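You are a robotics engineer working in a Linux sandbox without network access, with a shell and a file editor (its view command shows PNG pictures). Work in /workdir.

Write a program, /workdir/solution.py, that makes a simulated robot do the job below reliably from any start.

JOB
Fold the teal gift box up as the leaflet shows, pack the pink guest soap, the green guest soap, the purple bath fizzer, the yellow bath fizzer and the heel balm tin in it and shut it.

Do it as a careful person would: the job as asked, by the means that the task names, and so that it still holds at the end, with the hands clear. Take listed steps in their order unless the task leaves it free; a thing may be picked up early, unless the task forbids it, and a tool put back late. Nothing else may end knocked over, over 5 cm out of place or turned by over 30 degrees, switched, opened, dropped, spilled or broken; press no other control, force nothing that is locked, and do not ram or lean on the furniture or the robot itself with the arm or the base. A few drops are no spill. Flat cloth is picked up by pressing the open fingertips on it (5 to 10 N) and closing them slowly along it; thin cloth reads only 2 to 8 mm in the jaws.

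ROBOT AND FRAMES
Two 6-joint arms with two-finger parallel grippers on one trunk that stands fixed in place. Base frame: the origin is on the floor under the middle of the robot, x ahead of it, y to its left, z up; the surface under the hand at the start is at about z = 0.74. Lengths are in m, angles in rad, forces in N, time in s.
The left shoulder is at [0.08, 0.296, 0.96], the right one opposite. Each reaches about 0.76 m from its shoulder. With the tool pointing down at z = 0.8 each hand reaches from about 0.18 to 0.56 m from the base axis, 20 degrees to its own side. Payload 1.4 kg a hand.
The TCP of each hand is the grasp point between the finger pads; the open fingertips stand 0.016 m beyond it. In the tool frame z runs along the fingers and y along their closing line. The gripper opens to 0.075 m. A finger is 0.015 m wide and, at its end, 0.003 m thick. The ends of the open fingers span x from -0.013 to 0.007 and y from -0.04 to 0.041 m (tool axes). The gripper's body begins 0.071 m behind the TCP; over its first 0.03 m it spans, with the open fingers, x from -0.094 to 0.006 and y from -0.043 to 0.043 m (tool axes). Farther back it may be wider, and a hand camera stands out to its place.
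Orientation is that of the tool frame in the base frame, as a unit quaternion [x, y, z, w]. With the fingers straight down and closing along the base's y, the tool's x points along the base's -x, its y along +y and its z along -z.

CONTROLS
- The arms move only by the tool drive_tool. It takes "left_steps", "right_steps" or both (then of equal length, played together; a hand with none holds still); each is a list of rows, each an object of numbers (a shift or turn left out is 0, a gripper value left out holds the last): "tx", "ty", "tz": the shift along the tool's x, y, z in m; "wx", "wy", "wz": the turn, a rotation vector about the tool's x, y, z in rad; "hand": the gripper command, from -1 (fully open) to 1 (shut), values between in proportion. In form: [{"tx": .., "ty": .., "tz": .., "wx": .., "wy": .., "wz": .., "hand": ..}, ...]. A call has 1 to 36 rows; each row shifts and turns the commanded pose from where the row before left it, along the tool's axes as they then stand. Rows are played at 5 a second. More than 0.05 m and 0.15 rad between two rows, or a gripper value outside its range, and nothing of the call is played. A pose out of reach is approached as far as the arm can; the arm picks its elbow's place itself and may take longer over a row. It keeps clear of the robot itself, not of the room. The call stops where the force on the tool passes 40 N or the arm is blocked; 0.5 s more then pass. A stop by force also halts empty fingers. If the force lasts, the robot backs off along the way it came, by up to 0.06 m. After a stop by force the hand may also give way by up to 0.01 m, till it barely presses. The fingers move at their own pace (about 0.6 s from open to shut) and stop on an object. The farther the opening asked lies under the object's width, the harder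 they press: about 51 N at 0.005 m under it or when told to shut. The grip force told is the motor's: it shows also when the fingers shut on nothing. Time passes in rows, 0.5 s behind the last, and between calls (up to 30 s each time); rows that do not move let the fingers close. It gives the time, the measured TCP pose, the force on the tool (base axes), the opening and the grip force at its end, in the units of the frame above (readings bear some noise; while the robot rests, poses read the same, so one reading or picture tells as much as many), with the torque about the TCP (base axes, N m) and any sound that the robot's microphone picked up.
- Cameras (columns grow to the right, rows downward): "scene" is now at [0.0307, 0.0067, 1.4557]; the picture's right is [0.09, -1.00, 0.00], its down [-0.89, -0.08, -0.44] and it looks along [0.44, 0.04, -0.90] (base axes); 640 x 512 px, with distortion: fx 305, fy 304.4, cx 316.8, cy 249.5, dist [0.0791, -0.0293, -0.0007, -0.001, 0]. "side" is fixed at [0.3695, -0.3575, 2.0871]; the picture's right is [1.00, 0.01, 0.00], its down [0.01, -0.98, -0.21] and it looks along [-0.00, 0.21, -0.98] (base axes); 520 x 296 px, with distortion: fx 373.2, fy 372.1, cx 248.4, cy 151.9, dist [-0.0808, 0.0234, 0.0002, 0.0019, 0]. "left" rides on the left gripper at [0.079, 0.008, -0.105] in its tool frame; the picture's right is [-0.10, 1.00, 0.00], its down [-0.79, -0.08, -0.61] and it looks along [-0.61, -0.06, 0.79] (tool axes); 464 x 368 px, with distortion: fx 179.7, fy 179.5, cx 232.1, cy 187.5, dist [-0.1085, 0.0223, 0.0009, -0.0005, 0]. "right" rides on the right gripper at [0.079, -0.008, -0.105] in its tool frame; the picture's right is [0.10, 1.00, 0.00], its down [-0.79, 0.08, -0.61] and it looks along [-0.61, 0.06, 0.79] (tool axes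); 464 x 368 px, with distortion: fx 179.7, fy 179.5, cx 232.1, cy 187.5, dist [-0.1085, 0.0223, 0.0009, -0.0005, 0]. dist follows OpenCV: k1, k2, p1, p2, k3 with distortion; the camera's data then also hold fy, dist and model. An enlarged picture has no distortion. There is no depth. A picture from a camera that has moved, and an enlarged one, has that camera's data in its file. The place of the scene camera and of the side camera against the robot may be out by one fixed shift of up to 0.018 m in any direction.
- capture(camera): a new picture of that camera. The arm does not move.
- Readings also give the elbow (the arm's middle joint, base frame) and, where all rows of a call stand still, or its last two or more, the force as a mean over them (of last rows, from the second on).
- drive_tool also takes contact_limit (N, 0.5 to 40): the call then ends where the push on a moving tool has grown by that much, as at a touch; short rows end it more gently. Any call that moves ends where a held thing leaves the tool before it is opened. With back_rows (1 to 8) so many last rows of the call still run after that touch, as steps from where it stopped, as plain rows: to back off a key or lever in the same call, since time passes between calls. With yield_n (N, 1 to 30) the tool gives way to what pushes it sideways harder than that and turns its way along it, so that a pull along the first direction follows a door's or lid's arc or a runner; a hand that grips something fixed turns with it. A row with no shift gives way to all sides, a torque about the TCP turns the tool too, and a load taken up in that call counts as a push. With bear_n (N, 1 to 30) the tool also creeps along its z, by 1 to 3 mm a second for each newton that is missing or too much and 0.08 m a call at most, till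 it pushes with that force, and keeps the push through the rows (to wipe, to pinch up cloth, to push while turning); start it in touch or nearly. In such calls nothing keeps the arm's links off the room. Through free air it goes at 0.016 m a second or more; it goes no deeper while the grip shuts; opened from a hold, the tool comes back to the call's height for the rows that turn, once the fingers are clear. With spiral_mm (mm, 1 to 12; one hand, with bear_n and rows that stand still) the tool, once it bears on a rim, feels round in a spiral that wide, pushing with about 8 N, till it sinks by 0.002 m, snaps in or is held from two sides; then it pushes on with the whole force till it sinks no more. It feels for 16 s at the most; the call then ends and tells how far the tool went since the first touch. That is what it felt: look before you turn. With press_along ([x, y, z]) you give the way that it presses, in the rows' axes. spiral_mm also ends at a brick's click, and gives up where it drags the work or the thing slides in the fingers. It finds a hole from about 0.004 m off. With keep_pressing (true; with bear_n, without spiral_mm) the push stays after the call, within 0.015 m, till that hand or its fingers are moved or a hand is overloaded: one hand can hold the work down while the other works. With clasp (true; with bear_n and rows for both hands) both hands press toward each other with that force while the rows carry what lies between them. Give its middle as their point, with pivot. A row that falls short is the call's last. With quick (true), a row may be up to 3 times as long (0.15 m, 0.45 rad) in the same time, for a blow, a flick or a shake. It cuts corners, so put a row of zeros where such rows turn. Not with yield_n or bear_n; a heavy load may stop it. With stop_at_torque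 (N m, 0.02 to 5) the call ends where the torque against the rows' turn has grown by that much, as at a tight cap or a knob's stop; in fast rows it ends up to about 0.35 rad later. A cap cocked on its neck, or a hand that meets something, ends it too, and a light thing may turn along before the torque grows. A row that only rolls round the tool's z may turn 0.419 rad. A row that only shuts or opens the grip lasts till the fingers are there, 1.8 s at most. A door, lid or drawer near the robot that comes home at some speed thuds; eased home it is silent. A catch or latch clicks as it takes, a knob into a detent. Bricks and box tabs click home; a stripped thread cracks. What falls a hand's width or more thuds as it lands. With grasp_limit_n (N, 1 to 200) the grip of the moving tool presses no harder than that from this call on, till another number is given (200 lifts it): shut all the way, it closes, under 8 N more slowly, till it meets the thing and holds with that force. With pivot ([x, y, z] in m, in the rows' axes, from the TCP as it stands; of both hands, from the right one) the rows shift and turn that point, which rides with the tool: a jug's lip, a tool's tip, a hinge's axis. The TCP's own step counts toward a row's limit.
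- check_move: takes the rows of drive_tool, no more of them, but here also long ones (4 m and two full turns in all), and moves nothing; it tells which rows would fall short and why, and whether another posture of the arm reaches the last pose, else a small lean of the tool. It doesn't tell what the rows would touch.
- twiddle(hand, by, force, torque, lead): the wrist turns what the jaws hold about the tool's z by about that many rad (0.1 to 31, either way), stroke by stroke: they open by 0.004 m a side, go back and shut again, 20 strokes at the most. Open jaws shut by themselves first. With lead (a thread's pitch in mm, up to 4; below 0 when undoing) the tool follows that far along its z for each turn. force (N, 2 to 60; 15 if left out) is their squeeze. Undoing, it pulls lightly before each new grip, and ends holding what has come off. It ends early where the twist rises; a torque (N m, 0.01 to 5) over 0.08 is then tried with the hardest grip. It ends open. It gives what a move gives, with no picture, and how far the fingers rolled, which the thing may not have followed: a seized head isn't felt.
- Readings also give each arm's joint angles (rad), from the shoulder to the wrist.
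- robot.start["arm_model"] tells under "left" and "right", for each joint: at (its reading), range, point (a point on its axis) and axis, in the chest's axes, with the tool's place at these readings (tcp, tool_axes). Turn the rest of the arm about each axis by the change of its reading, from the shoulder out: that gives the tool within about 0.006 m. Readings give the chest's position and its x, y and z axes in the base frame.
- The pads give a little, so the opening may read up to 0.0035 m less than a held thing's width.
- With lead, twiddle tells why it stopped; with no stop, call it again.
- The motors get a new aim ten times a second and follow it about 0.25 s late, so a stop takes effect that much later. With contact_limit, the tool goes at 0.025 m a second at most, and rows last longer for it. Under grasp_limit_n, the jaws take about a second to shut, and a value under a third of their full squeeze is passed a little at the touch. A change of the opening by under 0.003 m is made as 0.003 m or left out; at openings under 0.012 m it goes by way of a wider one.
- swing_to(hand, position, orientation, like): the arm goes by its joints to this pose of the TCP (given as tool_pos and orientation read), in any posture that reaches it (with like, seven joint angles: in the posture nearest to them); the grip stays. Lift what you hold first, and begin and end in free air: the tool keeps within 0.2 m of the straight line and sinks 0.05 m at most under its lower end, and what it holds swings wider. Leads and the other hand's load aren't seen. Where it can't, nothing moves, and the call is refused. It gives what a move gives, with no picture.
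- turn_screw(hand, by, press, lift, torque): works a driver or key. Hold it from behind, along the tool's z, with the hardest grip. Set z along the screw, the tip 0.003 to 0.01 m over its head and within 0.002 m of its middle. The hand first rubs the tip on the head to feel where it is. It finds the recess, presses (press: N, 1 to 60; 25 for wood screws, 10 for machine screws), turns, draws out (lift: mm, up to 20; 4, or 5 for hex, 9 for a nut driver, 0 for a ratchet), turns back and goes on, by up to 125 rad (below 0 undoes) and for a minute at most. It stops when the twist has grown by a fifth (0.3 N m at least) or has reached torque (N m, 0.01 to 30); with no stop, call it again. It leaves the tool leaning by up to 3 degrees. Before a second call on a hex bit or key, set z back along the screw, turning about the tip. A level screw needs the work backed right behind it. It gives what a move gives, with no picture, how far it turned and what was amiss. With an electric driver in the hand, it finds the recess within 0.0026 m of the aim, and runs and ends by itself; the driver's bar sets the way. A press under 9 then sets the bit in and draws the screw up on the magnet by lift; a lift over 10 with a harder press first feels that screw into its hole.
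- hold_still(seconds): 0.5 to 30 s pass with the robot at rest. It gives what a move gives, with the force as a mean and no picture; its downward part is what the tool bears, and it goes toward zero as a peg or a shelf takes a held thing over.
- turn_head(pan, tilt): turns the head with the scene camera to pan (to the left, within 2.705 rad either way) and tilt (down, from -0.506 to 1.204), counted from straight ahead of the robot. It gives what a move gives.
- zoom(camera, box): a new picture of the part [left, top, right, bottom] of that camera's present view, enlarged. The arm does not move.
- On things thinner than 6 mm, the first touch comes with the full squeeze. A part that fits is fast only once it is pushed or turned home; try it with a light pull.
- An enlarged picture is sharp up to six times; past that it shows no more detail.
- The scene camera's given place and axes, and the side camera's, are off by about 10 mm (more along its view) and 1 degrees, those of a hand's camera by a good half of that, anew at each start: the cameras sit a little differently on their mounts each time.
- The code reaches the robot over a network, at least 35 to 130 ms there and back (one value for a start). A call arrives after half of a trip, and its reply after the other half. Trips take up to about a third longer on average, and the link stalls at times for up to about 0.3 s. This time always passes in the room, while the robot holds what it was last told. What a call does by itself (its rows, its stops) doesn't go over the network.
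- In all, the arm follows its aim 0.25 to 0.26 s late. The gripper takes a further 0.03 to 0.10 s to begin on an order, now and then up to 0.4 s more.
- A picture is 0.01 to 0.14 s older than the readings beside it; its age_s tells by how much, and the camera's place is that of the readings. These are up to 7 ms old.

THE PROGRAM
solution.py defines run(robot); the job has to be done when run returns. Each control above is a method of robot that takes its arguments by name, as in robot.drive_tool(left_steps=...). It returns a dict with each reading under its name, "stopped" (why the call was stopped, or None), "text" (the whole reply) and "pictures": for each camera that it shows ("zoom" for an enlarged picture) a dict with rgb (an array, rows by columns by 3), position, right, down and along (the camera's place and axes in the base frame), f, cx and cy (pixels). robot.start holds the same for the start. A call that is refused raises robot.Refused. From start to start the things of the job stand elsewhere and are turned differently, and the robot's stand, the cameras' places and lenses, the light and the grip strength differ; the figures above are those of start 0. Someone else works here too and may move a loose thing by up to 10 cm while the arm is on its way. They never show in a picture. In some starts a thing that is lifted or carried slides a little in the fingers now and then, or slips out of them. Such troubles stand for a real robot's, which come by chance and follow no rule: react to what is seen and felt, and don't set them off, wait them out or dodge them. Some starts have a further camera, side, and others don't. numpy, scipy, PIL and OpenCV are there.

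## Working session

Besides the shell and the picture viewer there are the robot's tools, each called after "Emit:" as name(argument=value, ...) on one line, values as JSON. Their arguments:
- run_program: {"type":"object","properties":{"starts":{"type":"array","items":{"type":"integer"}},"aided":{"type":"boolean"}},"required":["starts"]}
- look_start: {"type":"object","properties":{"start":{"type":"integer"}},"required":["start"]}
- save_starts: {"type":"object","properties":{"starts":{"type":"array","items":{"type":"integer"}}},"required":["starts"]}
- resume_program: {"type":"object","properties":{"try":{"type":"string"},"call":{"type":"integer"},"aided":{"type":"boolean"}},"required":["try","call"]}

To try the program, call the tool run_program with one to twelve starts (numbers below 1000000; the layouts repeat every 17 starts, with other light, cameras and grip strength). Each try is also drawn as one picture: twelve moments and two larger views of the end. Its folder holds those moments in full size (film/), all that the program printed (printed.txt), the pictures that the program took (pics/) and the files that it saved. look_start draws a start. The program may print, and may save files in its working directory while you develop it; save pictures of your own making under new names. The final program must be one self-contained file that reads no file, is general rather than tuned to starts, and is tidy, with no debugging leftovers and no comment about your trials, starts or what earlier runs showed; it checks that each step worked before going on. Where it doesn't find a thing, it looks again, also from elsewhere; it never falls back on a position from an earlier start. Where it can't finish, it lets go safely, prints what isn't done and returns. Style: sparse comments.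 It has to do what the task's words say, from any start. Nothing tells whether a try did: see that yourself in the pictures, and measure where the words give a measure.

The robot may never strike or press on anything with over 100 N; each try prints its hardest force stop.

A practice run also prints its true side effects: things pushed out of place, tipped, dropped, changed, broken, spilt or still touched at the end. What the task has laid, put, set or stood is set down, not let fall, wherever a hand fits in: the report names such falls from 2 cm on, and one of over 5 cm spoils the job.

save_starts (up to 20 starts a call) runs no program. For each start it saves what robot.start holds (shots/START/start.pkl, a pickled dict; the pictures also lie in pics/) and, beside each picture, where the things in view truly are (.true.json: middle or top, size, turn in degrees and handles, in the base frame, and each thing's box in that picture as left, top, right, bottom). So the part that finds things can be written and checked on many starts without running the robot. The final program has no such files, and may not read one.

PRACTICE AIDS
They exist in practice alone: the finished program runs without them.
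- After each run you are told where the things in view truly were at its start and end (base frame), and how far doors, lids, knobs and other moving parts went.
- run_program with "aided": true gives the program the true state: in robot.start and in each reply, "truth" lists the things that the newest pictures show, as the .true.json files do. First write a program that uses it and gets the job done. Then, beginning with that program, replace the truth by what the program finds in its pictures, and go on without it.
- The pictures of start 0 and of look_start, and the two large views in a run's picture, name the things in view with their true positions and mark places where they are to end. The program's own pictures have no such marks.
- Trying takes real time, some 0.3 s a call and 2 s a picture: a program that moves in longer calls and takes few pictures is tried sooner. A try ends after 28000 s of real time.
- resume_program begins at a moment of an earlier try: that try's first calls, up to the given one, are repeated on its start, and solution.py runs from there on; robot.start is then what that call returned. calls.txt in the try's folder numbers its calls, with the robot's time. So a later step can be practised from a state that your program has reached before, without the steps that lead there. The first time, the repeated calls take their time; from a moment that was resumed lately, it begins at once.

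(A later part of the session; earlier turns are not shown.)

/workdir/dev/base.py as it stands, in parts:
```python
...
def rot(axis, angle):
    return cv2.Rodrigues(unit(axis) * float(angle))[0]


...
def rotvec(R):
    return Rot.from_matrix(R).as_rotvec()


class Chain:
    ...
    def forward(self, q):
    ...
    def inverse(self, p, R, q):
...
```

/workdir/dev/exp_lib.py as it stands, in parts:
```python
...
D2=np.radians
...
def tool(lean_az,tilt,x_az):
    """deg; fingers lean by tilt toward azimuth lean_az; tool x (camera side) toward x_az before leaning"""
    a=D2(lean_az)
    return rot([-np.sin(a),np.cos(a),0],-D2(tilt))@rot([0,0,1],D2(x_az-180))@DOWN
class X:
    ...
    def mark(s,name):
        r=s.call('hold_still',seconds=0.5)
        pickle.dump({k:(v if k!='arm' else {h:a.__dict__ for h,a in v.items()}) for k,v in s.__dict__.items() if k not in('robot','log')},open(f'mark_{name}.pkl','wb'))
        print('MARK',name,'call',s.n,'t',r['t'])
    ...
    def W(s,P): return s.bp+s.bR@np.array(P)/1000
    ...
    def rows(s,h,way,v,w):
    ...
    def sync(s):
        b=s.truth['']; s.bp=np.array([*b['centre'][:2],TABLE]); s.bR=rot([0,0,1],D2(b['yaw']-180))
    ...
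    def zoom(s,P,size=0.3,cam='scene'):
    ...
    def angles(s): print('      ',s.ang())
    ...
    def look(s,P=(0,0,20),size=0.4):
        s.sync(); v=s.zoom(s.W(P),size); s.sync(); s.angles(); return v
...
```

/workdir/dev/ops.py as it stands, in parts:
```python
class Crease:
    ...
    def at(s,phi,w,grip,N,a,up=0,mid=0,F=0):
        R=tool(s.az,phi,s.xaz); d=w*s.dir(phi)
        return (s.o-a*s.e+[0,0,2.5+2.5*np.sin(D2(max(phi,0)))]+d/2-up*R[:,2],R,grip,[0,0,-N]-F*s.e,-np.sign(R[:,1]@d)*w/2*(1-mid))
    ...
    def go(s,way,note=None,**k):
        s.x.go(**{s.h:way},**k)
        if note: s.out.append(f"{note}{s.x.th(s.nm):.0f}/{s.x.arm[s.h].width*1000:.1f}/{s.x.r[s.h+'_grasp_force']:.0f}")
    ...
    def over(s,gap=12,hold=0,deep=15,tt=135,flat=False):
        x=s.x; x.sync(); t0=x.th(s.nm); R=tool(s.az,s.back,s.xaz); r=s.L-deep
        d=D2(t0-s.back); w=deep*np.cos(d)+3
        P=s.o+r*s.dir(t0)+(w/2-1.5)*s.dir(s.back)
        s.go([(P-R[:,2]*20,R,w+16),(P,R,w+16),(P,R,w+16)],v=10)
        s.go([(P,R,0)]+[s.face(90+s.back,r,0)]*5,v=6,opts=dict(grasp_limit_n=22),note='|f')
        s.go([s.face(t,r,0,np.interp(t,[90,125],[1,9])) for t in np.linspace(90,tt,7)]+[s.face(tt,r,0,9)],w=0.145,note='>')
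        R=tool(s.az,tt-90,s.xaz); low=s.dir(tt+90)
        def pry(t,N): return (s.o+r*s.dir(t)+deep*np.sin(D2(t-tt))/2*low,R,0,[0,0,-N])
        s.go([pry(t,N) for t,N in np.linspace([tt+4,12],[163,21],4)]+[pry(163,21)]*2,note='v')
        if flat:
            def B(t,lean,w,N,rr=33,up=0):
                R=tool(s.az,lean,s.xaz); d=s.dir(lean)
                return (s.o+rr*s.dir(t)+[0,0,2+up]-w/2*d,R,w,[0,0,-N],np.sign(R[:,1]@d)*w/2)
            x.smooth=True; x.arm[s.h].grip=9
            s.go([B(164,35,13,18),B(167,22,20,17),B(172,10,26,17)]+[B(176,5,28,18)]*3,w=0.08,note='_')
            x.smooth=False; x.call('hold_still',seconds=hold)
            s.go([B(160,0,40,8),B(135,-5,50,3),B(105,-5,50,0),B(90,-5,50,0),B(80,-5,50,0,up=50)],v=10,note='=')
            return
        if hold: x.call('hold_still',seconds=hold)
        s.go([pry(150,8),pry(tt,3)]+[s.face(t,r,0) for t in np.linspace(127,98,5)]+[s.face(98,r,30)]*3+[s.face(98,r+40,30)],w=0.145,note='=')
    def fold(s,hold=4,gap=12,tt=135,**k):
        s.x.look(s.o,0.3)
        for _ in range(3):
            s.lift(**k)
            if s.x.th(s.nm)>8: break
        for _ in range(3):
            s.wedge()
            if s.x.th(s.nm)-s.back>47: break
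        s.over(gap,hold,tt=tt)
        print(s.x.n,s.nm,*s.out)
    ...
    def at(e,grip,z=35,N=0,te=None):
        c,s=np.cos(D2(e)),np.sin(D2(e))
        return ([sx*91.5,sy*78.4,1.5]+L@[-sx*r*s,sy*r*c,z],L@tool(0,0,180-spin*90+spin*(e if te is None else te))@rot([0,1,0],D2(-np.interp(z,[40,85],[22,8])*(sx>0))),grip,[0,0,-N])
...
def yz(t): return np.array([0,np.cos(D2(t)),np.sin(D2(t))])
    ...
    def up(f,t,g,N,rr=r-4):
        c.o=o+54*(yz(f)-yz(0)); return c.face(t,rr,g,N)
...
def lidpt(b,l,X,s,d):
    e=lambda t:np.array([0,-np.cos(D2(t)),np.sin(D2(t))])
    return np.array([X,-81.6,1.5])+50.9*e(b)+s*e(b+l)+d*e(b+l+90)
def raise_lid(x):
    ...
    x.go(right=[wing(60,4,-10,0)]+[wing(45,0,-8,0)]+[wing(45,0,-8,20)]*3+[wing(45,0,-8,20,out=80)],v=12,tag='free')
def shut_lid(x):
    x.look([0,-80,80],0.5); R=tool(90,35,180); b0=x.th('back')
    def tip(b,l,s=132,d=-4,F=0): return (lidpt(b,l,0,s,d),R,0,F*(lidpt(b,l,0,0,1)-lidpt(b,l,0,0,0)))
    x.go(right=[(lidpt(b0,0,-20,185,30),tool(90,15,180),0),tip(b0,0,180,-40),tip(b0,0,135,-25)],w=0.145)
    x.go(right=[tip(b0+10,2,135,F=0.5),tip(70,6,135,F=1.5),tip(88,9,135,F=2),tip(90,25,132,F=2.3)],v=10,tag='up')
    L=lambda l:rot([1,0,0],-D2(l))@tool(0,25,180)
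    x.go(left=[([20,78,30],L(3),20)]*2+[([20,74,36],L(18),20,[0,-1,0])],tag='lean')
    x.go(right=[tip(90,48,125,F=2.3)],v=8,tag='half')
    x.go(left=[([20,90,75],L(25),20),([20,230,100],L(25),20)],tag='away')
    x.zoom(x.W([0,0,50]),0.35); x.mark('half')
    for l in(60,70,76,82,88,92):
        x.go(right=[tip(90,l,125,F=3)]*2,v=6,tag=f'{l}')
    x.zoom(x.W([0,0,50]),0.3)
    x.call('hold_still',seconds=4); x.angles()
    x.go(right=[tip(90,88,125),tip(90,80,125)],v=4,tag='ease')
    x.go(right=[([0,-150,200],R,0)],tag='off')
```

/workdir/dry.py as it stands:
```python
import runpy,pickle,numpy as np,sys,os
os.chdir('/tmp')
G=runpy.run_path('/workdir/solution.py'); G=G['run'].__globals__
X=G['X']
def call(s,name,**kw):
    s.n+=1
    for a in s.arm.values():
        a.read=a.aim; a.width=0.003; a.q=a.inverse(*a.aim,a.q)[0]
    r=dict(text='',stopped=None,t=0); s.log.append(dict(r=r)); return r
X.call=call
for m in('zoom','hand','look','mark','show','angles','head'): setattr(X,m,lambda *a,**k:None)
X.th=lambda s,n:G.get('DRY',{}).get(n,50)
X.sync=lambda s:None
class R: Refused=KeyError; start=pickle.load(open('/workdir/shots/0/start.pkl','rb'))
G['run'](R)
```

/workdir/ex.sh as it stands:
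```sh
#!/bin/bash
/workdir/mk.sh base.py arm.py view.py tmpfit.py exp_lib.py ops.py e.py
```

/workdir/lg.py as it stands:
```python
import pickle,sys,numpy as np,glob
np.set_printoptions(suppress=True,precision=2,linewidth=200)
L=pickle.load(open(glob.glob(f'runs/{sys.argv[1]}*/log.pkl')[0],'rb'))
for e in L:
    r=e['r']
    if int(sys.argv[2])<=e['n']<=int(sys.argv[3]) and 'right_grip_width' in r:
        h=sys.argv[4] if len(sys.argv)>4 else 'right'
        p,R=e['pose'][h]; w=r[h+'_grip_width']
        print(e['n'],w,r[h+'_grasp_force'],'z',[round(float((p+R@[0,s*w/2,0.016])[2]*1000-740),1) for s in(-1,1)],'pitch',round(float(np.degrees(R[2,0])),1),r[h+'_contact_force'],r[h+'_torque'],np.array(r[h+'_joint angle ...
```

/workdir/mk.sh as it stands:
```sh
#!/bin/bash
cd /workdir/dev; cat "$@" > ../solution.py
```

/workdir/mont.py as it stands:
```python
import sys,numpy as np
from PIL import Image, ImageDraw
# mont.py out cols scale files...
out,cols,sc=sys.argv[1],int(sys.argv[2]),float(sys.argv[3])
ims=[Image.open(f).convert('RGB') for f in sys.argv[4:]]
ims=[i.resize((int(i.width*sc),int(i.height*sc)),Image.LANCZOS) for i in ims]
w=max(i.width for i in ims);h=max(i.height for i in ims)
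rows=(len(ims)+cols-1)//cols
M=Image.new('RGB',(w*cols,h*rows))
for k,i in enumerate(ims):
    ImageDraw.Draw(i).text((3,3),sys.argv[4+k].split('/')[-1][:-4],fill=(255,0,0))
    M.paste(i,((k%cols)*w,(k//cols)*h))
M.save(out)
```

```bash
cd /workdir; cat > tr.py <<'E'
import pickle,sys,numpy as np,glob
L=pickle.load(open(glob.glob(f'runs/{sys.argv[1]}*/log.pkl')[0],'rb')); h=sys.argv[4]
for e in L:
    r=e['r']
    if int(sys.argv[2])<=e['n']<=int(sys.argv[3]) and 'right_grip_width' in r:
        T={t['name'].replace('teal gift box','').strip():t for t in r['truth']}; b=T.get('')
        if not b: continue
        a=np.radians(b['yaw']-180); Q=np.array([[np.cos(a),np.sin(a),0],[-np.sin(a),np.cos(a),0],[0,0,1]])
        p,R=e['pose'][h]; tip=Q@(p+R@[0,0,.016]-[*b['centre'][:2],.74])*1000
        print(e['n'],b['centre'],b['yaw'],b['tilt'],'tip',tip.round(),'z',(Q@R[:,2]).round(2),r[h+'_grip_width'],[T.get(n,{}).get('now') for n in sys.argv[5:]])
E
python tr.py 075 213 219 right 'lid flap'; python tr.py 074 203 210 right 'lid flap'; python tr.py 074 163 168 right 'left lid wing'
```

```text
213 [0.382, -0.124, 0.742] -177.0 0 tip [ -27. -287.   30.] z [-0.01  0.2  -0.98] 0.0184 [81.3]
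214 [0.383, -0.118, 0.742] -178.0 0 tip [ -24. -292.   28.] z [-0.01  0.21 -0.98] 0.0025 [78.1]
215 [0.38, -0.116, 0.742] -177.0 0 tip [ -26. -269.   20.] z [-0.   -0.68 -0.73] 0.0025 [134.0]
216 [0.38, -0.116, 0.742] -177.0 0 tip [ -24. -263.   13.] z [-0.   -0.72 -0.7 ] 0.0057 [149.2]
217 [0.38, -0.116, 0.742] -177.0 0 tip [ -24. -267.    6.] z [-0.01 -0.16 -0.99] 0.0269 [131.5]
218 [0.38, -0.116, 0.742] -177.0 0 tip [ -24. -267.    6.] z [-0.01 -0.16 -0.99] 0.0269 [131.5]
219 [0.379, -0.086, 0.742] -178.0 0 tip [ -23. -301.   81.] z [-0.02  0.13 -0.99] 0.0499 [86.2]
203 [0.383, -0.136, 0.741] -177.0 0 tip [  -1. -300.   14.] z [-0.    0.03 -1.  ] 0.0508 [60.1]
204 [0.383, -0.136, 0.741] -177.0 0 tip [  -4. -301.   23.] z [-0.01  0.21 -0.98] 0.0242 [60.1]
205 [0.384, -0.129, 0.742] -178.0 0 tip [  -1. -292.   24.] z [-0.02  0.23 -0.97] 0.0025 [76.6]
206 [0.382, -0.125, 0.742] -178.0 0 tip [   1. -272.   18.] z [ 0.   -0.68 -0.73] 0.0025 [133.5]
207 [0.382, -0.125, 0.742] -178.0 0 tip [   2. -269.   15.] z [ 0.   -0.71 -0.7 ] 0.003 [139.1]
208 [0.382, -0.125, 0.742] -178.0 0 tip [   2. -269.   15.] z [ 0.   -0.71 -0.7 ] 0.0032 [139.3]
209 [0.382, -0.124, 0.742] -177.0 0 tip [  -5. -285.   64.] z [-0.02 -0.1  -0.99] 0.0306 [81.3]
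210 [0.382, -0.124, 0.742] -177.0 0 tip [  -3. -342.  145.] z [-0.01  0.03 -1.  ] 0.0306 [81.3]
163 [0.382, -0.166, 0.742] -173.0 0 tip [ 107. -227.   22.] z [-0.17  0.   -0.99] 0.0267 [47.6]
164 [0.383, -0.163, 0.742] -173.0 0 tip [  91. -229.   31.] z [-0.17 -0.   -0.99] 0.0023 [79.5]
165 [0.383, -0.164, 0.742] -173.0 0 tip [  66. -230.   23.] z [ 0.71 -0.   -0.71] 0.0023 [135.5]
166 [0.383, -0.164, 0.742] -173.0 0 tip [  55. -230.    8.] z [ 0.71 -0.   -0.7 ] 0.0085 [161.5]
167 [0.383, -0.164, 0.742] -173.0 0 tip [  56. -229.    7.] z [ 0.71  0.   -0.7 ] 0.0083 [162.1]
168 [0.388, -0.165, 0.742] -174.0 0 tip [  73. -225.   65.] z [ 0.14  0.01 -0.99] 0.0304 [94.7]
```

```bash
cd /workdir
python - <<'E'
s=open('dev/ops.py').read()
s=s[:s.index("def shut_lid")]+'''def shut_lid(x):
    x.look([0,-80,80],0.4); R=tool(90,35,180); b0=42
    def tip(b,l,s=132,d=-4,F=0): return (lidpt(b,l,0,s,d),R,0,F*(lidpt(b,l,0,0,1)-lidpt(b,l,0,0,0)))
    x.go(right=[(lidpt(b0,0,-20,190,50),tool(90,10,180),0),tip(b0,0,180,-40),tip(b0,0,135,-35)],w=0.145)
    x.go(right=[tip(b0+10,2,135,F=0.5),tip(70,6,135,F=1.5),tip(88,9,135,F=2),tip(90,25,132,F=2.3)],v=10,tag='up')
    L=lambda l:rot([1,0,0],-D2(l))@tool(0,25,180)
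    x.go(left=[([20,78,30],L(3),22)]*2+[(np.array([20,73,54])+16*yz(242)+13*yz(-28),L(28),26)],tag='lean')
    x.go(right=[tip(90,48,125,F=2.3)],v=8,tag='half')
    x.zoom(x.W([0,0,70]),0.3); x.mark('half')
    for l in(60,70,80):
        x.go(right=[tip(90,l,115,F=3.5)]*2,v=6,tag=f'{l}')
    x.zoom(x.W([0,0,50]),0.3)
    x.go(left=[([20,105,80],L(28),26),([20,200,120],L(25),20)],v=12,tag='away')
    for l in(86,92):
        x.go(right=[tip(90,l,115,F=5)]*2,v=6,tag=f'{l}')
    x.zoom(x.W([0,0,50]),0.3)
    x.call('hold_still',seconds=4); x.angles()
    x.go(right=[tip(90,88,115),tip(90,80,115)],v=4,tag='ease')
    x.go(right=[([0,-150,200],R,0)],tag='off')
'''
open('dev/ops.py','w').write(s)
E
cat > dev/e.py <<'E'
RESUME='075_start0/mark_raised.pkl'
DRY=dict(flap=81,wingF=76)
def main(x):
    shut_lid(x)
E
./ex.sh; python dry.py | grep '!!' | head
```

```text
(no output)
```

Emit:
resume_program(try="075_start0", call=238, aided=true)

```text
start 0: the program ran to its end; ended at 618 s after 18 calls; force stops 0; side effects: none; picture: runs/076_start0/film.png
truly, at the start (base frame, m): teal gift box middle [0.372, -0.137, 0.741], turned 171.0 degrees; pink guest soap middle [0.31, 0.22, 0.753], turned -87.0 degrees; teal gift box inside top [0.372, -0.139, 0.743], turned 171.0 degrees; green guest soap middle [0.392, 0.138, 0.753], turned -87.0 degrees; purple bath fizzer middle [0.31, 0.138, 0.753], turned -90.0 degrees; yellow bath fizzer middle [0.392, 0.22, 0.753], turned -90.0 degrees; heel balm tin middle [0.472, 0.18, 0.753], turned -90.0 degrees; teal gift box front wall middle [0.389, -0.031, 0.741], turned to -0.0 degrees (shut 90.0, open 0.0); teal gift box right side middle [0.256, -0.118, 0.741], turned to 0.0 degrees (shut 90.0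, open 0.0); teal gift box right front ear middle [0.273, -0.012, 0.741], turned to -0.0 degrees (shut 90.0, open 0.0); teal gift box wall top middle [0.393, -0.003, 0.741], turned to -0.0 degrees (shut 90.0, open 0.0); teal gift box inner wall middle [0.398, 0.026, 0.741], turned to -0.0 degrees (shut 90.0, open 0.0); teal gift box back wall middle [0.355, -0.243, 0.741], turned to -0.0 degrees (shut 90.0, open 0.0); teal gift box right back ear middle [0.239, -0.224, 0.741], turned to 0.0 degrees (shut 90.0, open 0.0); teal gift box left side middle [0.488, -0.156, 0.741], turned to 0.0 degrees (shut 90.0, open 0.0); teal gift box left front ear middle [0.504, -0.049, 0.741], turned to -0.0 degrees (shut 90.0, open 0.0)
truly, at the end (base frame, m): teal gift box middle [0.377, -0.047, 0.741], turned -180.0 degrees; pink guest soap middle [0.31, 0.22, 0.753], turned -87.0 degrees; teal gift box inside top [0.377, -0.048, 0.743], turned -180.0 degrees; green guest soap middle [0.392, 0.138, 0.753], turned -87.0 degrees; purple bath fizzer middle [0.31, 0.138, 0.753], turned -90.0 degrees; yellow bath fizzer middle [0.392, 0.22, 0.753], turned -90.0 degrees; heel balm tin middle [0.472, 0.18, 0.753], turned -90.0 degrees; teal gift box wall top middle [0.377, 0.032, 0.793], turned to 90.2 degrees (shut 90.0, open 0.0); teal gift box front wall middle [0.377, 0.035, 0.767], turned to 89.4 degrees (shut 90.0, open 0.0); teal gift box lid flap middle [0.378, -0.119, 0.95], turned to 5.4 degrees (shut 90.0, open 0.0); teal gift box inner wall middle [0.377, 0.028, 0.767], turned to 89.0 degrees (shut 90.0, open 0.0); soap tray middle [0.39, 0.18, 0.745], turned -90.0 degrees; teal gift box lid middle [0.378, -0.143, 0.856], turned to 52.1 degrees (shut 90.0, open 0.0);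 teal gift box right front ear middle [0.315, 0.032, 0.767], turned to 89.6 degrees (shut 90.0, open 0.0); teal gift box left lid wing middle [0.463, -0.123, 0.855], turned to 94.4 degrees (shut 90.0, open 0.0); teal gift box right lid wing middle [0.291, -0.123, 0.855], turned to 89.8 degrees (shut 90.0, open 0.0)
truly, parts that move: teal gift box front wall turns from 90 (shut) to 0 (open) degrees: -0 at the start, -0 to 90.5 on the way, 89.4 at the end; teal gift box right side turns from 90 (shut) to 0 (open) degrees: 0 at the start, 0 to 89.6 on the way, 89.6 at the end; teal gift box right front ear turns from 90 (shut) to 0 (open) degrees: -0 at the start, -0 to 89.9 on the way, 89.6 at the end; teal gift box wall top turns from 90 (shut) to 0 (open) degrees: -0 at the start, -0 to 93.8 on the way, 90.2 at the end; teal gift box inner wall turns from 90 (shut) to 0 (open) degrees: -0 at the start, -0 to 89.1 on the way, 89 at the end; teal gift box back wall turns from 90 (shut) to 0 (open) degrees: -0 at the start, -2.5 to 90.5 on the way, 86.1 at the end; teal gift box right back ear turns from 90 (shut) to 0 (open) degrees: 0 at the start, 0 to 90 on the way, 89.3 at the end; teal gift box left side turns from 90 (shut) to 0 (open) degrees: 0 at the start, 0 to 90.1 on the way, 89.5 at the end
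       [379 -88 1 t4] 
#241 up r -2,-28,182 e=-2,2,8 F=-0,-1,1 w=0.0/0 [379 -88 1 t4] lid=20 
#242 lean l 17,80,28 e=-3,3,-6 F=4,-1,-2 w=26.0/0 [379 -82 -1 t15] lid=11 top=90 
#243 half r -1,10,151 e=-1,2,12 F=1,-1,2 w=0.0/0 [379 -82 -1 t14] lid=37 
MARK half call 245 t 597.4
#246 60 r -3,10,121 e=-3,-6,7 F=-0,-4,4 w=0.0/0 [378 -75 -3 t4] lid=50 flap=72 
#247 70 r -4,11,111 e=-4,-15,16 F=-1,-8,10 w=0.0/0 [378 -70 -4 t0] lid=52 flap=64 
#248 80 r -3,14,109 e=-3,-17,33 F=-1,-13,18 w=0.0/0 [378 -68 -4 t0] back=90 
#250 away l 21,199,118 e=1,-1,-2 F=2,-0,-0 w=20.0/0 [379 -53 0 t0] lid=66 flap=5 
#251 86 r -6,32,66 e=-6,-1,2 F=-0,-0,1 w=0.0/0 [376 -55 0 t0] lid=84 
#252 92 r -6,32,60 e=-6,-1,7 F=-0,-1,5 w=0.0/0 [376 -56 0 t0] lid=88 earBN=90 
       [376 -56 0 t0] 
#255 ease r -5,33,82 e=-5,2,6 F=-1,1,-1 w=0.0/0 [377 -47 0 t0] back=86 lid=76 
#256 off r -3,-151,203 e=-3,-1,3 F=-2,2,-1 w=0.0/0 [377 -47 0 t0] lid=52
```

```bash
cd /workdir; python mont.py /tmp/m.png 3 0.7 $(ls runs/076_start0/pics/*.png | tail -3)
```

```text
(no output)
```

View /tmp/m.png

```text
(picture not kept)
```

```bash
cd /workdir
python - <<'E'
s=open('dev/ops.py').read()
a=s.index("        if flat:"); b=s.index("        if hold: x.call('hold_still',seconds=hold)\n        s.go([pry(150,8)")
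s=s[:a]+s[b:]
s=s.replace("    def fold(s,",'''    def flatten(s,N=22,hold=4):
        x=s.x; x.sync(); a=s.L+7; at=s.at
        s.go([at(15,75,75,0,a,70),at(15,75,75,0,a,10)],w=0.145,opts=dict(grasp_limit_n=200))
        s.go([at(15,75,75,0,a),at(15,75,75,N,a)],v=5)
        x.smooth=True
        for p,w,m in((28,60,0.1),(35,45,0.3),(33,32,0.6),(25,22,0.8),(12,17,0.8),(4,17,0.8)): s.go([at(p,w,w,N,a,mid=m)],v=3,w=0.08,note=',')
        x.call('hold_still',seconds=hold)
        s.go([at(20,30,30,N*0.7,a,mid=0.6),at(25,50,50,N/2,a,mid=0.3),at(15,72,72,0,a)],v=5,note='=')
        x.smooth=False
        s.go([at(15,72,72,0,a,80)])
    def fold(s,''')
s=s[:s.index("def shut_lid")]+'''def shut_lid(x):
    x.look([0,-80,80],0.4); R=tool(90,35,180); b0=42
    def tip(b,l,s=132,d=-4,F=0,G=0): return (lidpt(b,l,0,s,d),R,0,lidpt(b,l,0,-G,F)-lidpt(b,l,0,0,0))
    x.go(right=[(lidpt(b0,0,-20,190,50),tool(90,10,180),0),tip(b0,0,180,-40),tip(b0,0,135,-35)],w=0.145)
    x.go(right=[tip(b0+10,2,132,F=0.5),tip(70,6,132,F=1.5),tip(88,9,130,F=2),tip(90,28,125,F=2.5,G=1)],v=10,tag='up')
    L=lambda l:rot([1,0,0],-D2(l))@tool(0,25,180)
    x.go(left=[([20,78,30],L(3),22)]*3+[([20,84,70],L(10),22),([20,220,100],L(25),22)],tag='away')
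    x.go(right=[tip(90,48,122,F=2.5,G=1)],v=8,tag='half')
    x.zoom(x.W([0,0,70]),0.3); x.mark('half'); x.sync()
    for l in(60,70,80,86,92):
        x.go(right=[tip(90,l,120,F=3.5)]*2,v=6,tag=f'{l}')
    x.go(right=[tip(90,92,120,F=8)]*2,v=6,tag=f'{l}')
    x.zoom(x.W([0,0,50]),0.3)
    x.call('hold_still',seconds=4); x.angles()
    x.go(right=[tip(90,88,120),tip(90,80,120)],v=4,tag='ease')
    x.go(right=[([0,-150,200],R,0)],tag='off')
def pack(x):
    x.look([0,150,0],0.6)
    for nm,P in(('heel balm tin',(50,-42)),('purple bath fizzer',(0,-42)),('yellow bath fizzer',(-50,-42)),('green guest soap',(36,20)),('pink guest soap',(-36,20))):
        t=x.truth[nm]; c=np.array(t['centre']); w=t['size'][0]*1000; az=t['yaw']+90
        R=tool(az,20,az+180); up=lambda z:[c[0],c[1],0.744+z/1000]
        x.go(world=True,left=[(up(110),R,w+20),(up(30),R,w+20),(up(12),R,w+20),(up(5),R,w+20)]+[(up(5),R,0)]*7,w=0.145,opts=dict(grasp_limit_n=12),tag='grip')
        x.go(world=True,left=[(up(30),R,0),(up(95),R,0)])
        R=tool(0,20,180)
        x.go(left=[([*P,z],R,0) for z in(95,30,18,12,9,8,8)]+[([*P,8],R,w+8)]*3+[([*P,95],R,w+8)],tag='put')
    x.go(left=[([-40,250,120],R,30)]); x.look([0,0,0],0.3)
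'''
open('dev/ops.py','w').write(s)
E
cat > dev/e.py <<'E'
RESUME='075_start0/mark_wings.pkl'
DRY=dict(flap=81,wingF=76)
def main(x):
    x.look([0,-200,20],0.4)
    x.go(right=[([20,-260,100],tool(0,0,160),75)],w=0.145)
    c=Crease(x,'flap',(-25,-285.5),-90,45.5,180,most=55); c.flatten(); print(*c.out)
    x.go(right=[([-30,-330,150],tool(0,0,180),75)],w=0.145)
    pack(x)
    x.mark('packed')
    raise_lid(x)
    x.mark('raised')
    shut_lid(x)
E
./ex.sh; python dry.py | grep '!!' | head
```

```text
  !! 243 miss left 0.0196 [ 50. -42.  95.] [0.88 1.22 0.43 1.25 1.85 0.92]
  !! 244 gap left 0.002 trunk [-61. 226.   9.]
  !! 253 gap left 0.001 trunk [-58. 308.  16.]
```

```bash
cd /workdir; python - <<'E'
s=open('dev/ops.py').read()
s=s.replace("R=tool(az,20,az+180); up=","pt=20 if P[0]>10 else 10; R=tool(az,pt,az+180); up=")
s=s.replace("        R=tool(0,20,180)\n        x.go(left=[([*P,z],R,0) for z in(95,30,18,12,9,8,8)]+[([*P,8],R,w+8)]*3+[([*P,95],R,w+8)],tag='put')","        az=-15*(P[1]<0); R=tool(az,pt,az+180)\n        x.go(left=[([*P,z],R,0) for z in(80,30,18,12,9,8,8)]+[([*P,8],R,w+8)]*3+[([*P,75],R,w+8)],tag='put')")
open('dev/ops.py','w').write(s)
E
./ex.sh; python dry.py | grep '!!' | head
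```

```text
  !! 243 miss left 0.0086 [ 50. -42.  80.] [0.88 1.42 0.1  1.34 1.79 0.65]
  !! 246 miss left 0.0151 [ -0. -42.  80.] [0.91 1.22 0.49 1.29 1.69 0.71]
```

```bash
cd /workdir; python - <<'E'
s=open('dev/ops.py').read()
s=s.replace("az=-15*(P[1]<0); R=tool(az,pt,az+180)","az=-30*(P[1]<0); R=tool(az,pt+5*(P[1]<0),az+180)")
open('dev/ops.py','w').write(s)
E
./ex.sh; python dry.py | grep '!!' | head
```

```text
(no output)
```

Emit:
resume_program(try="075_start0", call=228, aided=true)

```text
start 0: the program ran to its end; ended at 709 s after 60 calls; force stops 0; side effects: none; picture: runs/077_start0/film.png
truly, at the start (base frame, m): teal gift box middle [0.372, -0.137, 0.741], turned 171.0 degrees; pink guest soap middle [0.31, 0.22, 0.753], turned -87.0 degrees; teal gift box inside top [0.372, -0.139, 0.743], turned 171.0 degrees; green guest soap middle [0.392, 0.138, 0.753], turned -87.0 degrees; purple bath fizzer middle [0.31, 0.138, 0.753], turned -90.0 degrees; yellow bath fizzer middle [0.392, 0.22, 0.753], turned -90.0 degrees; heel balm tin middle [0.472, 0.18, 0.753], turned -90.0 degrees; teal gift box front wall middle [0.389, -0.031, 0.741], turned to -0.0 degrees (shut 90.0, open 0.0); teal gift box right side middle [0.256, -0.118, 0.741], turned to 0.0 degrees (shut 90.0, open 0.0); teal gift box right front ear middle [0.273, -0.012, 0.741], turned to -0.0 degrees (shut 90.0, open 0.0); teal gift box wall top middle [0.393, -0.003, 0.741], turned to -0.0 degrees (shut 90.0, open 0.0); teal gift box inner wall middle [0.398, 0.026, 0.741], turned to -0.0 degrees (shut 90.0, open 0.0); teal gift box back wall middle [0.355, -0.243, 0.741], turned to -0.0 degrees (shut 90.0, open 0.0); teal gift box right back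 ear middle [0.239, -0.224, 0.741], turned to 0.0 degrees (shut 90.0, open 0.0); teal gift box left side middle [0.488, -0.156, 0.741], turned to 0.0 degrees (shut 90.0, open 0.0); teal gift box left front ear middle [0.504, -0.049, 0.741], turned to -0.0 degrees (shut 90.0, open 0.0)
truly, at the end (base frame, m): teal gift box middle [0.379, -0.085, 0.741], turned -180.0 degrees; pink guest soap middle [0.345, -0.067, 0.752], turned -90.0 degrees; teal gift box inside top [0.379, -0.087, 0.743], turned -180.0 degrees; green guest soap middle [0.417, -0.068, 0.752], turned -90.0 degrees; purple bath fizzer middle [0.382, -0.128, 0.752], turned -119.0 degrees; yellow bath fizzer middle [0.332, -0.131, 0.752], turned -120.0 degrees; heel balm tin middle [0.43, -0.129, 0.752], turned -119.0 degrees; teal gift box lid flap middle [0.379, -0.144, 0.939], turned to 52.0 degrees (shut 90.0, open 0.0); soap tray middle [0.39, 0.18, 0.745], turned -90.0 degrees; teal gift box lid middle [0.38, -0.181, 0.856], turned to 52.0 degrees (shut 90.0, open 0.0); teal gift box wall top middle [0.378, -0.007, 0.793], turned to 82.8 degrees (shut 90.0, open 0.0); teal gift box left lid wing middle [0.465, -0.16, 0.855], turned to 94.5 degrees (shut 90.0, open 0.0); teal gift box right lid wing middle [0.292, -0.162, 0.855], turned to 89.9 degrees (shut 90.0, open 0.0); teal gift box front wall middle [0.378, -0.003, 0.767], turned to 89.5 degrees (shut 90.0, open 0.0); teal gift box inner wall middle [0.378, -0.01, 0.768], turned to 96.3 degrees (shut 90.0, open 0.0); teal gift box right front ear middle [0.315, -0.007, 0.767], turned to 89.6 degrees (shut 90.0, open 0.0)
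truly, parts that move: teal gift box front wall turns from 90 (shut) to 0 (open) degrees: -0 at the start, -0 to 90.5 on the way, 89.5 at the end; teal gift box right side turns from 90 (shut) to 0 (open) degrees: 0 at the start, 0 to 89.5 on the way, 89.1 at the end; teal gift box right front ear turns from 90 (shut) to 0 (open) degrees: -0 at the start, -0 to 90 on the way, 89.6 at the end; teal gift box wall top turns from 90 (shut) to 0 (open) degrees: -0 at the start, -0 to 93.9 on the way, 82.8 at the end; teal gift box inner wall turns from 90 (shut) to 0 (open) degrees: -0 at the start, -0 to 97.3 on the way, 96.3 at the end; teal gift box back wall turns from 90 (shut) to 0 (open) degrees: -0 at the start, -0.1 to 85.6 on the way, 85.6 at the end; teal gift box right back ear turns from 90 (shut) to 0 (open) degrees: 0 at the start, 0 to 86.4 on the way, 86.4 at the end; teal gift box left side turns from 90 (shut) to 0 (open) degrees: 0 at the start, 0 to 90.1 on the way, 89.4 at the end
       [378 -83 1 t0] wingF=95
,113/59.6/0 ,138/43.7/0 ,156/31.1/0 ,89/21.2/0 ,88/17.7/0 ,88/17.9/0 =58/72.0/0
       [378 -84 1 t0] flap=69
#244 grip l 99,262,11 e=1,-0,2 F=1,-0,1 w=41.4/13 [378 -84 1 t0]  
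#246 put l 50,-42,71 e=-0,0,-4 F=-1,1,-2 w=50.6/0 [378 -84 1 t0]  
#247 grip l -66,222,11 e=-2,-1,2 F=-0,0,1 w=39.1/12 [378 -84 1 t0]  
#249 put l -2,-40,70 e=-2,2,-5 F=-4,6,-2 w=48.1/0 [378 -84 1 t0]  
#250 grip l 18,303,12 e=-2,-0,3 F=-0,0,1 w=39.1/12 [378 -84 1 t0]  
#252 put l -51,-42,73 e=-1,-0,-2 F=1,-4,0 w=48.1/0 [378 -84 1 t0] earBN=78 
#253 grip l 18,221,10 e=-0,-0,1 F=-0,-0,0 w=35.7/14 [378 -84 1 t0]  
#255 put l 35,20,70 e=-1,0,-5 F=3,-4,-0 w=43.7/0 [378 -84 1 t0]  
#256 grip l -62,305,11 e=0,0,2 F=0,0,-0 w=35.7/15 [378 -84 1 t0]  
#258 put l -37,23,72 e=-1,3,-3 F=-4,4,-1 w=43.7/0 [378 -84 1 t0]  
       [378 -84 1 t0] 
MARK packed call 261 t 646.2
       [378 -84 1 t0] 
#263 hold l 22,76,35 e=2,-2,5 F=-1,2,10 w=9.2/36 [378 -87 1 t1] top=92 
#264 wing r -91,-239,24 e=-4,5,0 F=-1,0,0 w=2.8/12 [377 -87 1 t2] wingN=90 
#265 25,6 r -90,-211,98 e=-3,2,-2 F=4,0,-5 w=2.8/13 [377 -87 1 t5] inner=87 lid=9 top=94 
#266 50,8 r -91,-157,144 e=-4,-2,-3 F=-2,-5,-8 w=2.8/12 [377 -87 0 t9] lid=35 earBN=80 
#267 75,8 r -92,-103,163 e=-5,-16,-1 F=-1,-10,-9 w=2.8/12 [376 -84 -1 t12] lid=51 flap=65 earBN=82 wingN=88 
#270 free r -91,-169,211 e=-4,1,-1 F=-0,-1,-1 w=20.0/0 [378 -90 1 t3] inner=97 earBF=86 flap=70 wingN=90 top=83 
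MARK raised call 271 t 674.9
       [378 -90 1 t3] 
#274 up r -4,-25,172 e=-4,1,8 F=0,-0,1 w=0.0/10 [378 -90 1 t3]  
#275 away l 22,219,101 e=2,-1,1 F=2,-1,-1 w=21.9/0 [379 -85 0 t0] back=73 lid=48 
#276 half r -4,6,144 e=-4,-0,7 F=2,-1,2 w=0.0/11 [379 -85 0 t0] back=86 lid=50 
MARK half call 278 t 691.0
#279 60 r -5,20,123 e=-5,0,7 F=0,-2,1 w=0.0/10 [379 -85 0 t0] lid=57 
#280 70 r -5,30,104 e=-5,1,7 F=0,-1,2 w=0.0/10 [379 -85 0 t0] lid=67 
#281 80 r -6,36,82 e=-6,-0,5 F=0,-1,0 w=0.0/10 [379 -85 0 t0] lid=78 
#282 86 r -6,37,72 e=-6,-0,8 F=1,-1,3 w=0.0/10 [379 -85 0 t0] lid=82 flap=59 
#283 92 r -6,39,65 e=-6,0,13 F=-1,-2,7 w=0.0/10 [379 -85 0 t0] lid=86 flap=38 
#284 92 r -5,39,63 e=-5,0,11 F=-0,-1,8 w=0.0/10 [379 -85 0 t0] flap=27 
       [379 -85 0 t0] flap=25
#287 ease r -5,39,84 e=-5,3,7 F=-0,1,-1 w=0.0/10 [379 -85 0 t0] lid=79 flap=52 
#288 off r -1,-151,206 e=-1,-1,6 F=-2,2,-1 w=0.0/11 [379 -85 0 t0] lid=52
```

```bash
cd /workdir; python tr.py 077 231 241 right 'lid flap'; python lg.py 077 231 240
```

```text
231 [0.378, -0.083, 0.742] -179.0 0 tip [ -26. -259.   26.] z [-0.01 -0.22 -0.98] 0.075 [86.1]
232 [0.378, -0.083, 0.742] -179.0 0 tip [ -26. -260.   12.] z [-0.   -0.21 -0.98] 0.0743 [86.1]
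233 [0.378, -0.083, 0.742] -179.0 0 tip [ -26. -250.   17.] z [-0.   -0.41 -0.91] 0.0596 [112.7]
234 [0.378, -0.084, 0.742] -179.0 0 tip [ -26. -241.   16.] z [-0.01 -0.51 -0.86] 0.0437 [138.0]
235 [0.378, -0.084, 0.742] -179.0 0 tip [ -27. -236.   13.] z [-0.01 -0.49 -0.87] 0.0311 [155.6]
236 [0.378, -0.084, 0.742] -179.0 0 tip [ -26. -234.    9.] z [-0.   -0.38 -0.92] 0.0212 [89.0]
237 [0.378, -0.084, 0.742] -179.0 0 tip [ -26. -233.    6.] z [-0.   -0.17 -0.99] 0.0177 [88.1]
238 [0.378, -0.084, 0.742] -179.0 0 tip [ -26. -233.    4.] z [ 0.   -0.03 -1.  ] 0.0179 [88.1]
239 [0.378, -0.084, 0.742] -179.0 0 tip [ -26. -232.    4.] z [ 0.   -0.03 -1.  ] 0.0179 [88.1]
240 [0.378, -0.084, 0.741] -179.0 0 tip [ -28. -260.   14.] z [-0.01 -0.23 -0.97] 0.072 [57.6]
241 [0.378, -0.084, 0.742] -179.0 0 tip [ -30. -244.   88.] z [-0.02 -0.23 -0.97] 0.0722 [69.3]
231 0.075 0.1 z [33.7, 17.4] pitch 0.3 [1.5, -0.1, 1.0] [0.05, 0.04, -0.06] [ 0.01  0.49  0.    2.08  0.5   1.81 -0.02]
232 0.0743 0.1 z [20.2, 4.5] pitch 0.0 [1.7, -0.5, 21.9] [0.83, 0.09, -0.03] [ 0.    0.54  0.    2.1   0.45  1.8  -0.03]
233 0.0596 0.1 z [29.0, 4.5] pitch -0.2 [-0.1, -1.4, 22.7] [0.59, 0.06, 0.02] [0.14 0.57 0.   2.08 0.49 2.   0.14]
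234 0.0437 0.0 z [27.5, 5.0] pitch -0.0 [0.5, -2.8, 21.3] [0.3, 0.04, -0.01] [0.22 0.63 0.   2.03 0.55 2.1  0.24]
235 0.0311 0.0 z [20.4, 5.0] pitch -0.2 [0.2, -1.3, 21.6] [0.14, 0.01, -0.08] [0.23 0.63 0.   2.03 0.54 2.08 0.25]
236 0.0212 0.0 z [12.6, 4.5] pitch -0.1 [1.6, -0.2, 22.2] [0.03, 0.08, -0.09] [0.17 0.6  0.   2.07 0.49 1.96 0.17]
237 0.0177 0.0 z [7.4, 4.4] pitch 0.1 [2.8, 0.3, 22.0] [0.13, 0.21, -0.05] [0.06 0.55 0.   2.1  0.45 1.75 0.04]
238 0.0179 0.1 z [4.5, 4.0] pitch -0.2 [0.4, -1.3, 21.9] [0.13, 0.15, -0.04] [-0.02  0.55  0.    2.11  0.43  1.61 -0.04]
239 0.0179 0.1 z [4.5, 4.0] pitch -0.2 [1.1, -1.0, 21.0] [0.15, 0.12, -0.02] [-0.02  0.55  0.    2.11  0.43  1.61 -0.04]
240 0.072 0.0 z [22.1, 5.7] pitch 0.7 [0.6, 1.1, -0.4] [-0.01, -0.08, -0.08] [ 0.01  0.53  0.    2.09  0.47  1.82 -0.02]
```

```bash
cd /workdir
python - <<'E'
s=open('dev/ops.py').read()
s=s.replace("""        s.go([at(15,75,75,0,a,70),at(15,75,75,0,a,10)],w=0.145,opts=dict(grasp_limit_n=200))
        s.go([at(15,75,75,0,a),at(15,75,75,N,a)],v=5)""","""        s.go([at(8,75,75,0,a,70),at(8,75,75,0,a,50)],w=0.145,opts=dict(grasp_limit_n=200)); settle(x,'right')
        s.go([at(8,75,75,0,a,8)]); settle(x,'right')
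        s.go([at(8,75,75,0,a),at(8,75,75,N,a)],v=5)""").replace("a=s.L+7; at=s.at","a=s.L+4; at=s.at")
s+='''
def settle(x,h,n=2):
    a=x.arm[h]; q0=a.inverse(*a.aim,a.q)[0]; aim=a.aim
    for _ in range(n):
        e=q0-a.inverse(*a.read,a.q)[0]; err=(a.tip-x.goal[h][0])*1000; print('  settle',(e*1000).round(),err.round(1))
        if np.linalg.norm(err)<1.5: return
        p,R=a.forward(q0+e)[:2]; rows=[]
        for to in((p,R),(p,R),(p,R),(p,R),aim):
            d=np.r_[a.aim[1].T@(to[0]-a.aim[0]),rotvec(a.aim[1].T@to[1])]; a.aim=to
            rows.append(dict(zip(('tx','ty','tz','wx','wy','wz'),map(float,d))))
        x.call('drive_tool',**{h+'_steps':rows})
    print('  ->',((a.tip-x.goal[h][0])*1000).round(1))
def nudge(x,sx):
    R=tool(0,0,180+40*(sx>0))
    x.go(right=[([sx*45,-110,90],R,0),([sx*45,-110,35],R,0),([sx*45,-69,35],R,0),([sx*45,-69,35],R,0),([sx*45,-69,35],R,0),([sx*45,-110,35],R,0),([sx*45,-110,90],R,0)],v=15,tag='nudge')
'''
open('dev/ops.py','w').write(s)
E
cat > dev/e.py <<'E'
RESUME='077_start0/mark_packed.pkl'
DRY=dict(flap=81,wingF=76)
def main(x):
    x.look([0,-200,20],0.4)
    c=Crease(x,'flap',(-25,-285.5),-90,45.5,180,most=55); c.flatten(); print(*c.out)
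    x.look([0,-150,20],0.4)
    nudge(x,-1); nudge(x,1)
    x.mark('flat')
    raise_lid(x)
    x.mark('raised')
    shut_lid(x)
E
./ex.sh; python dry.py | grep '!!' | head
```

```text
(no output)
```

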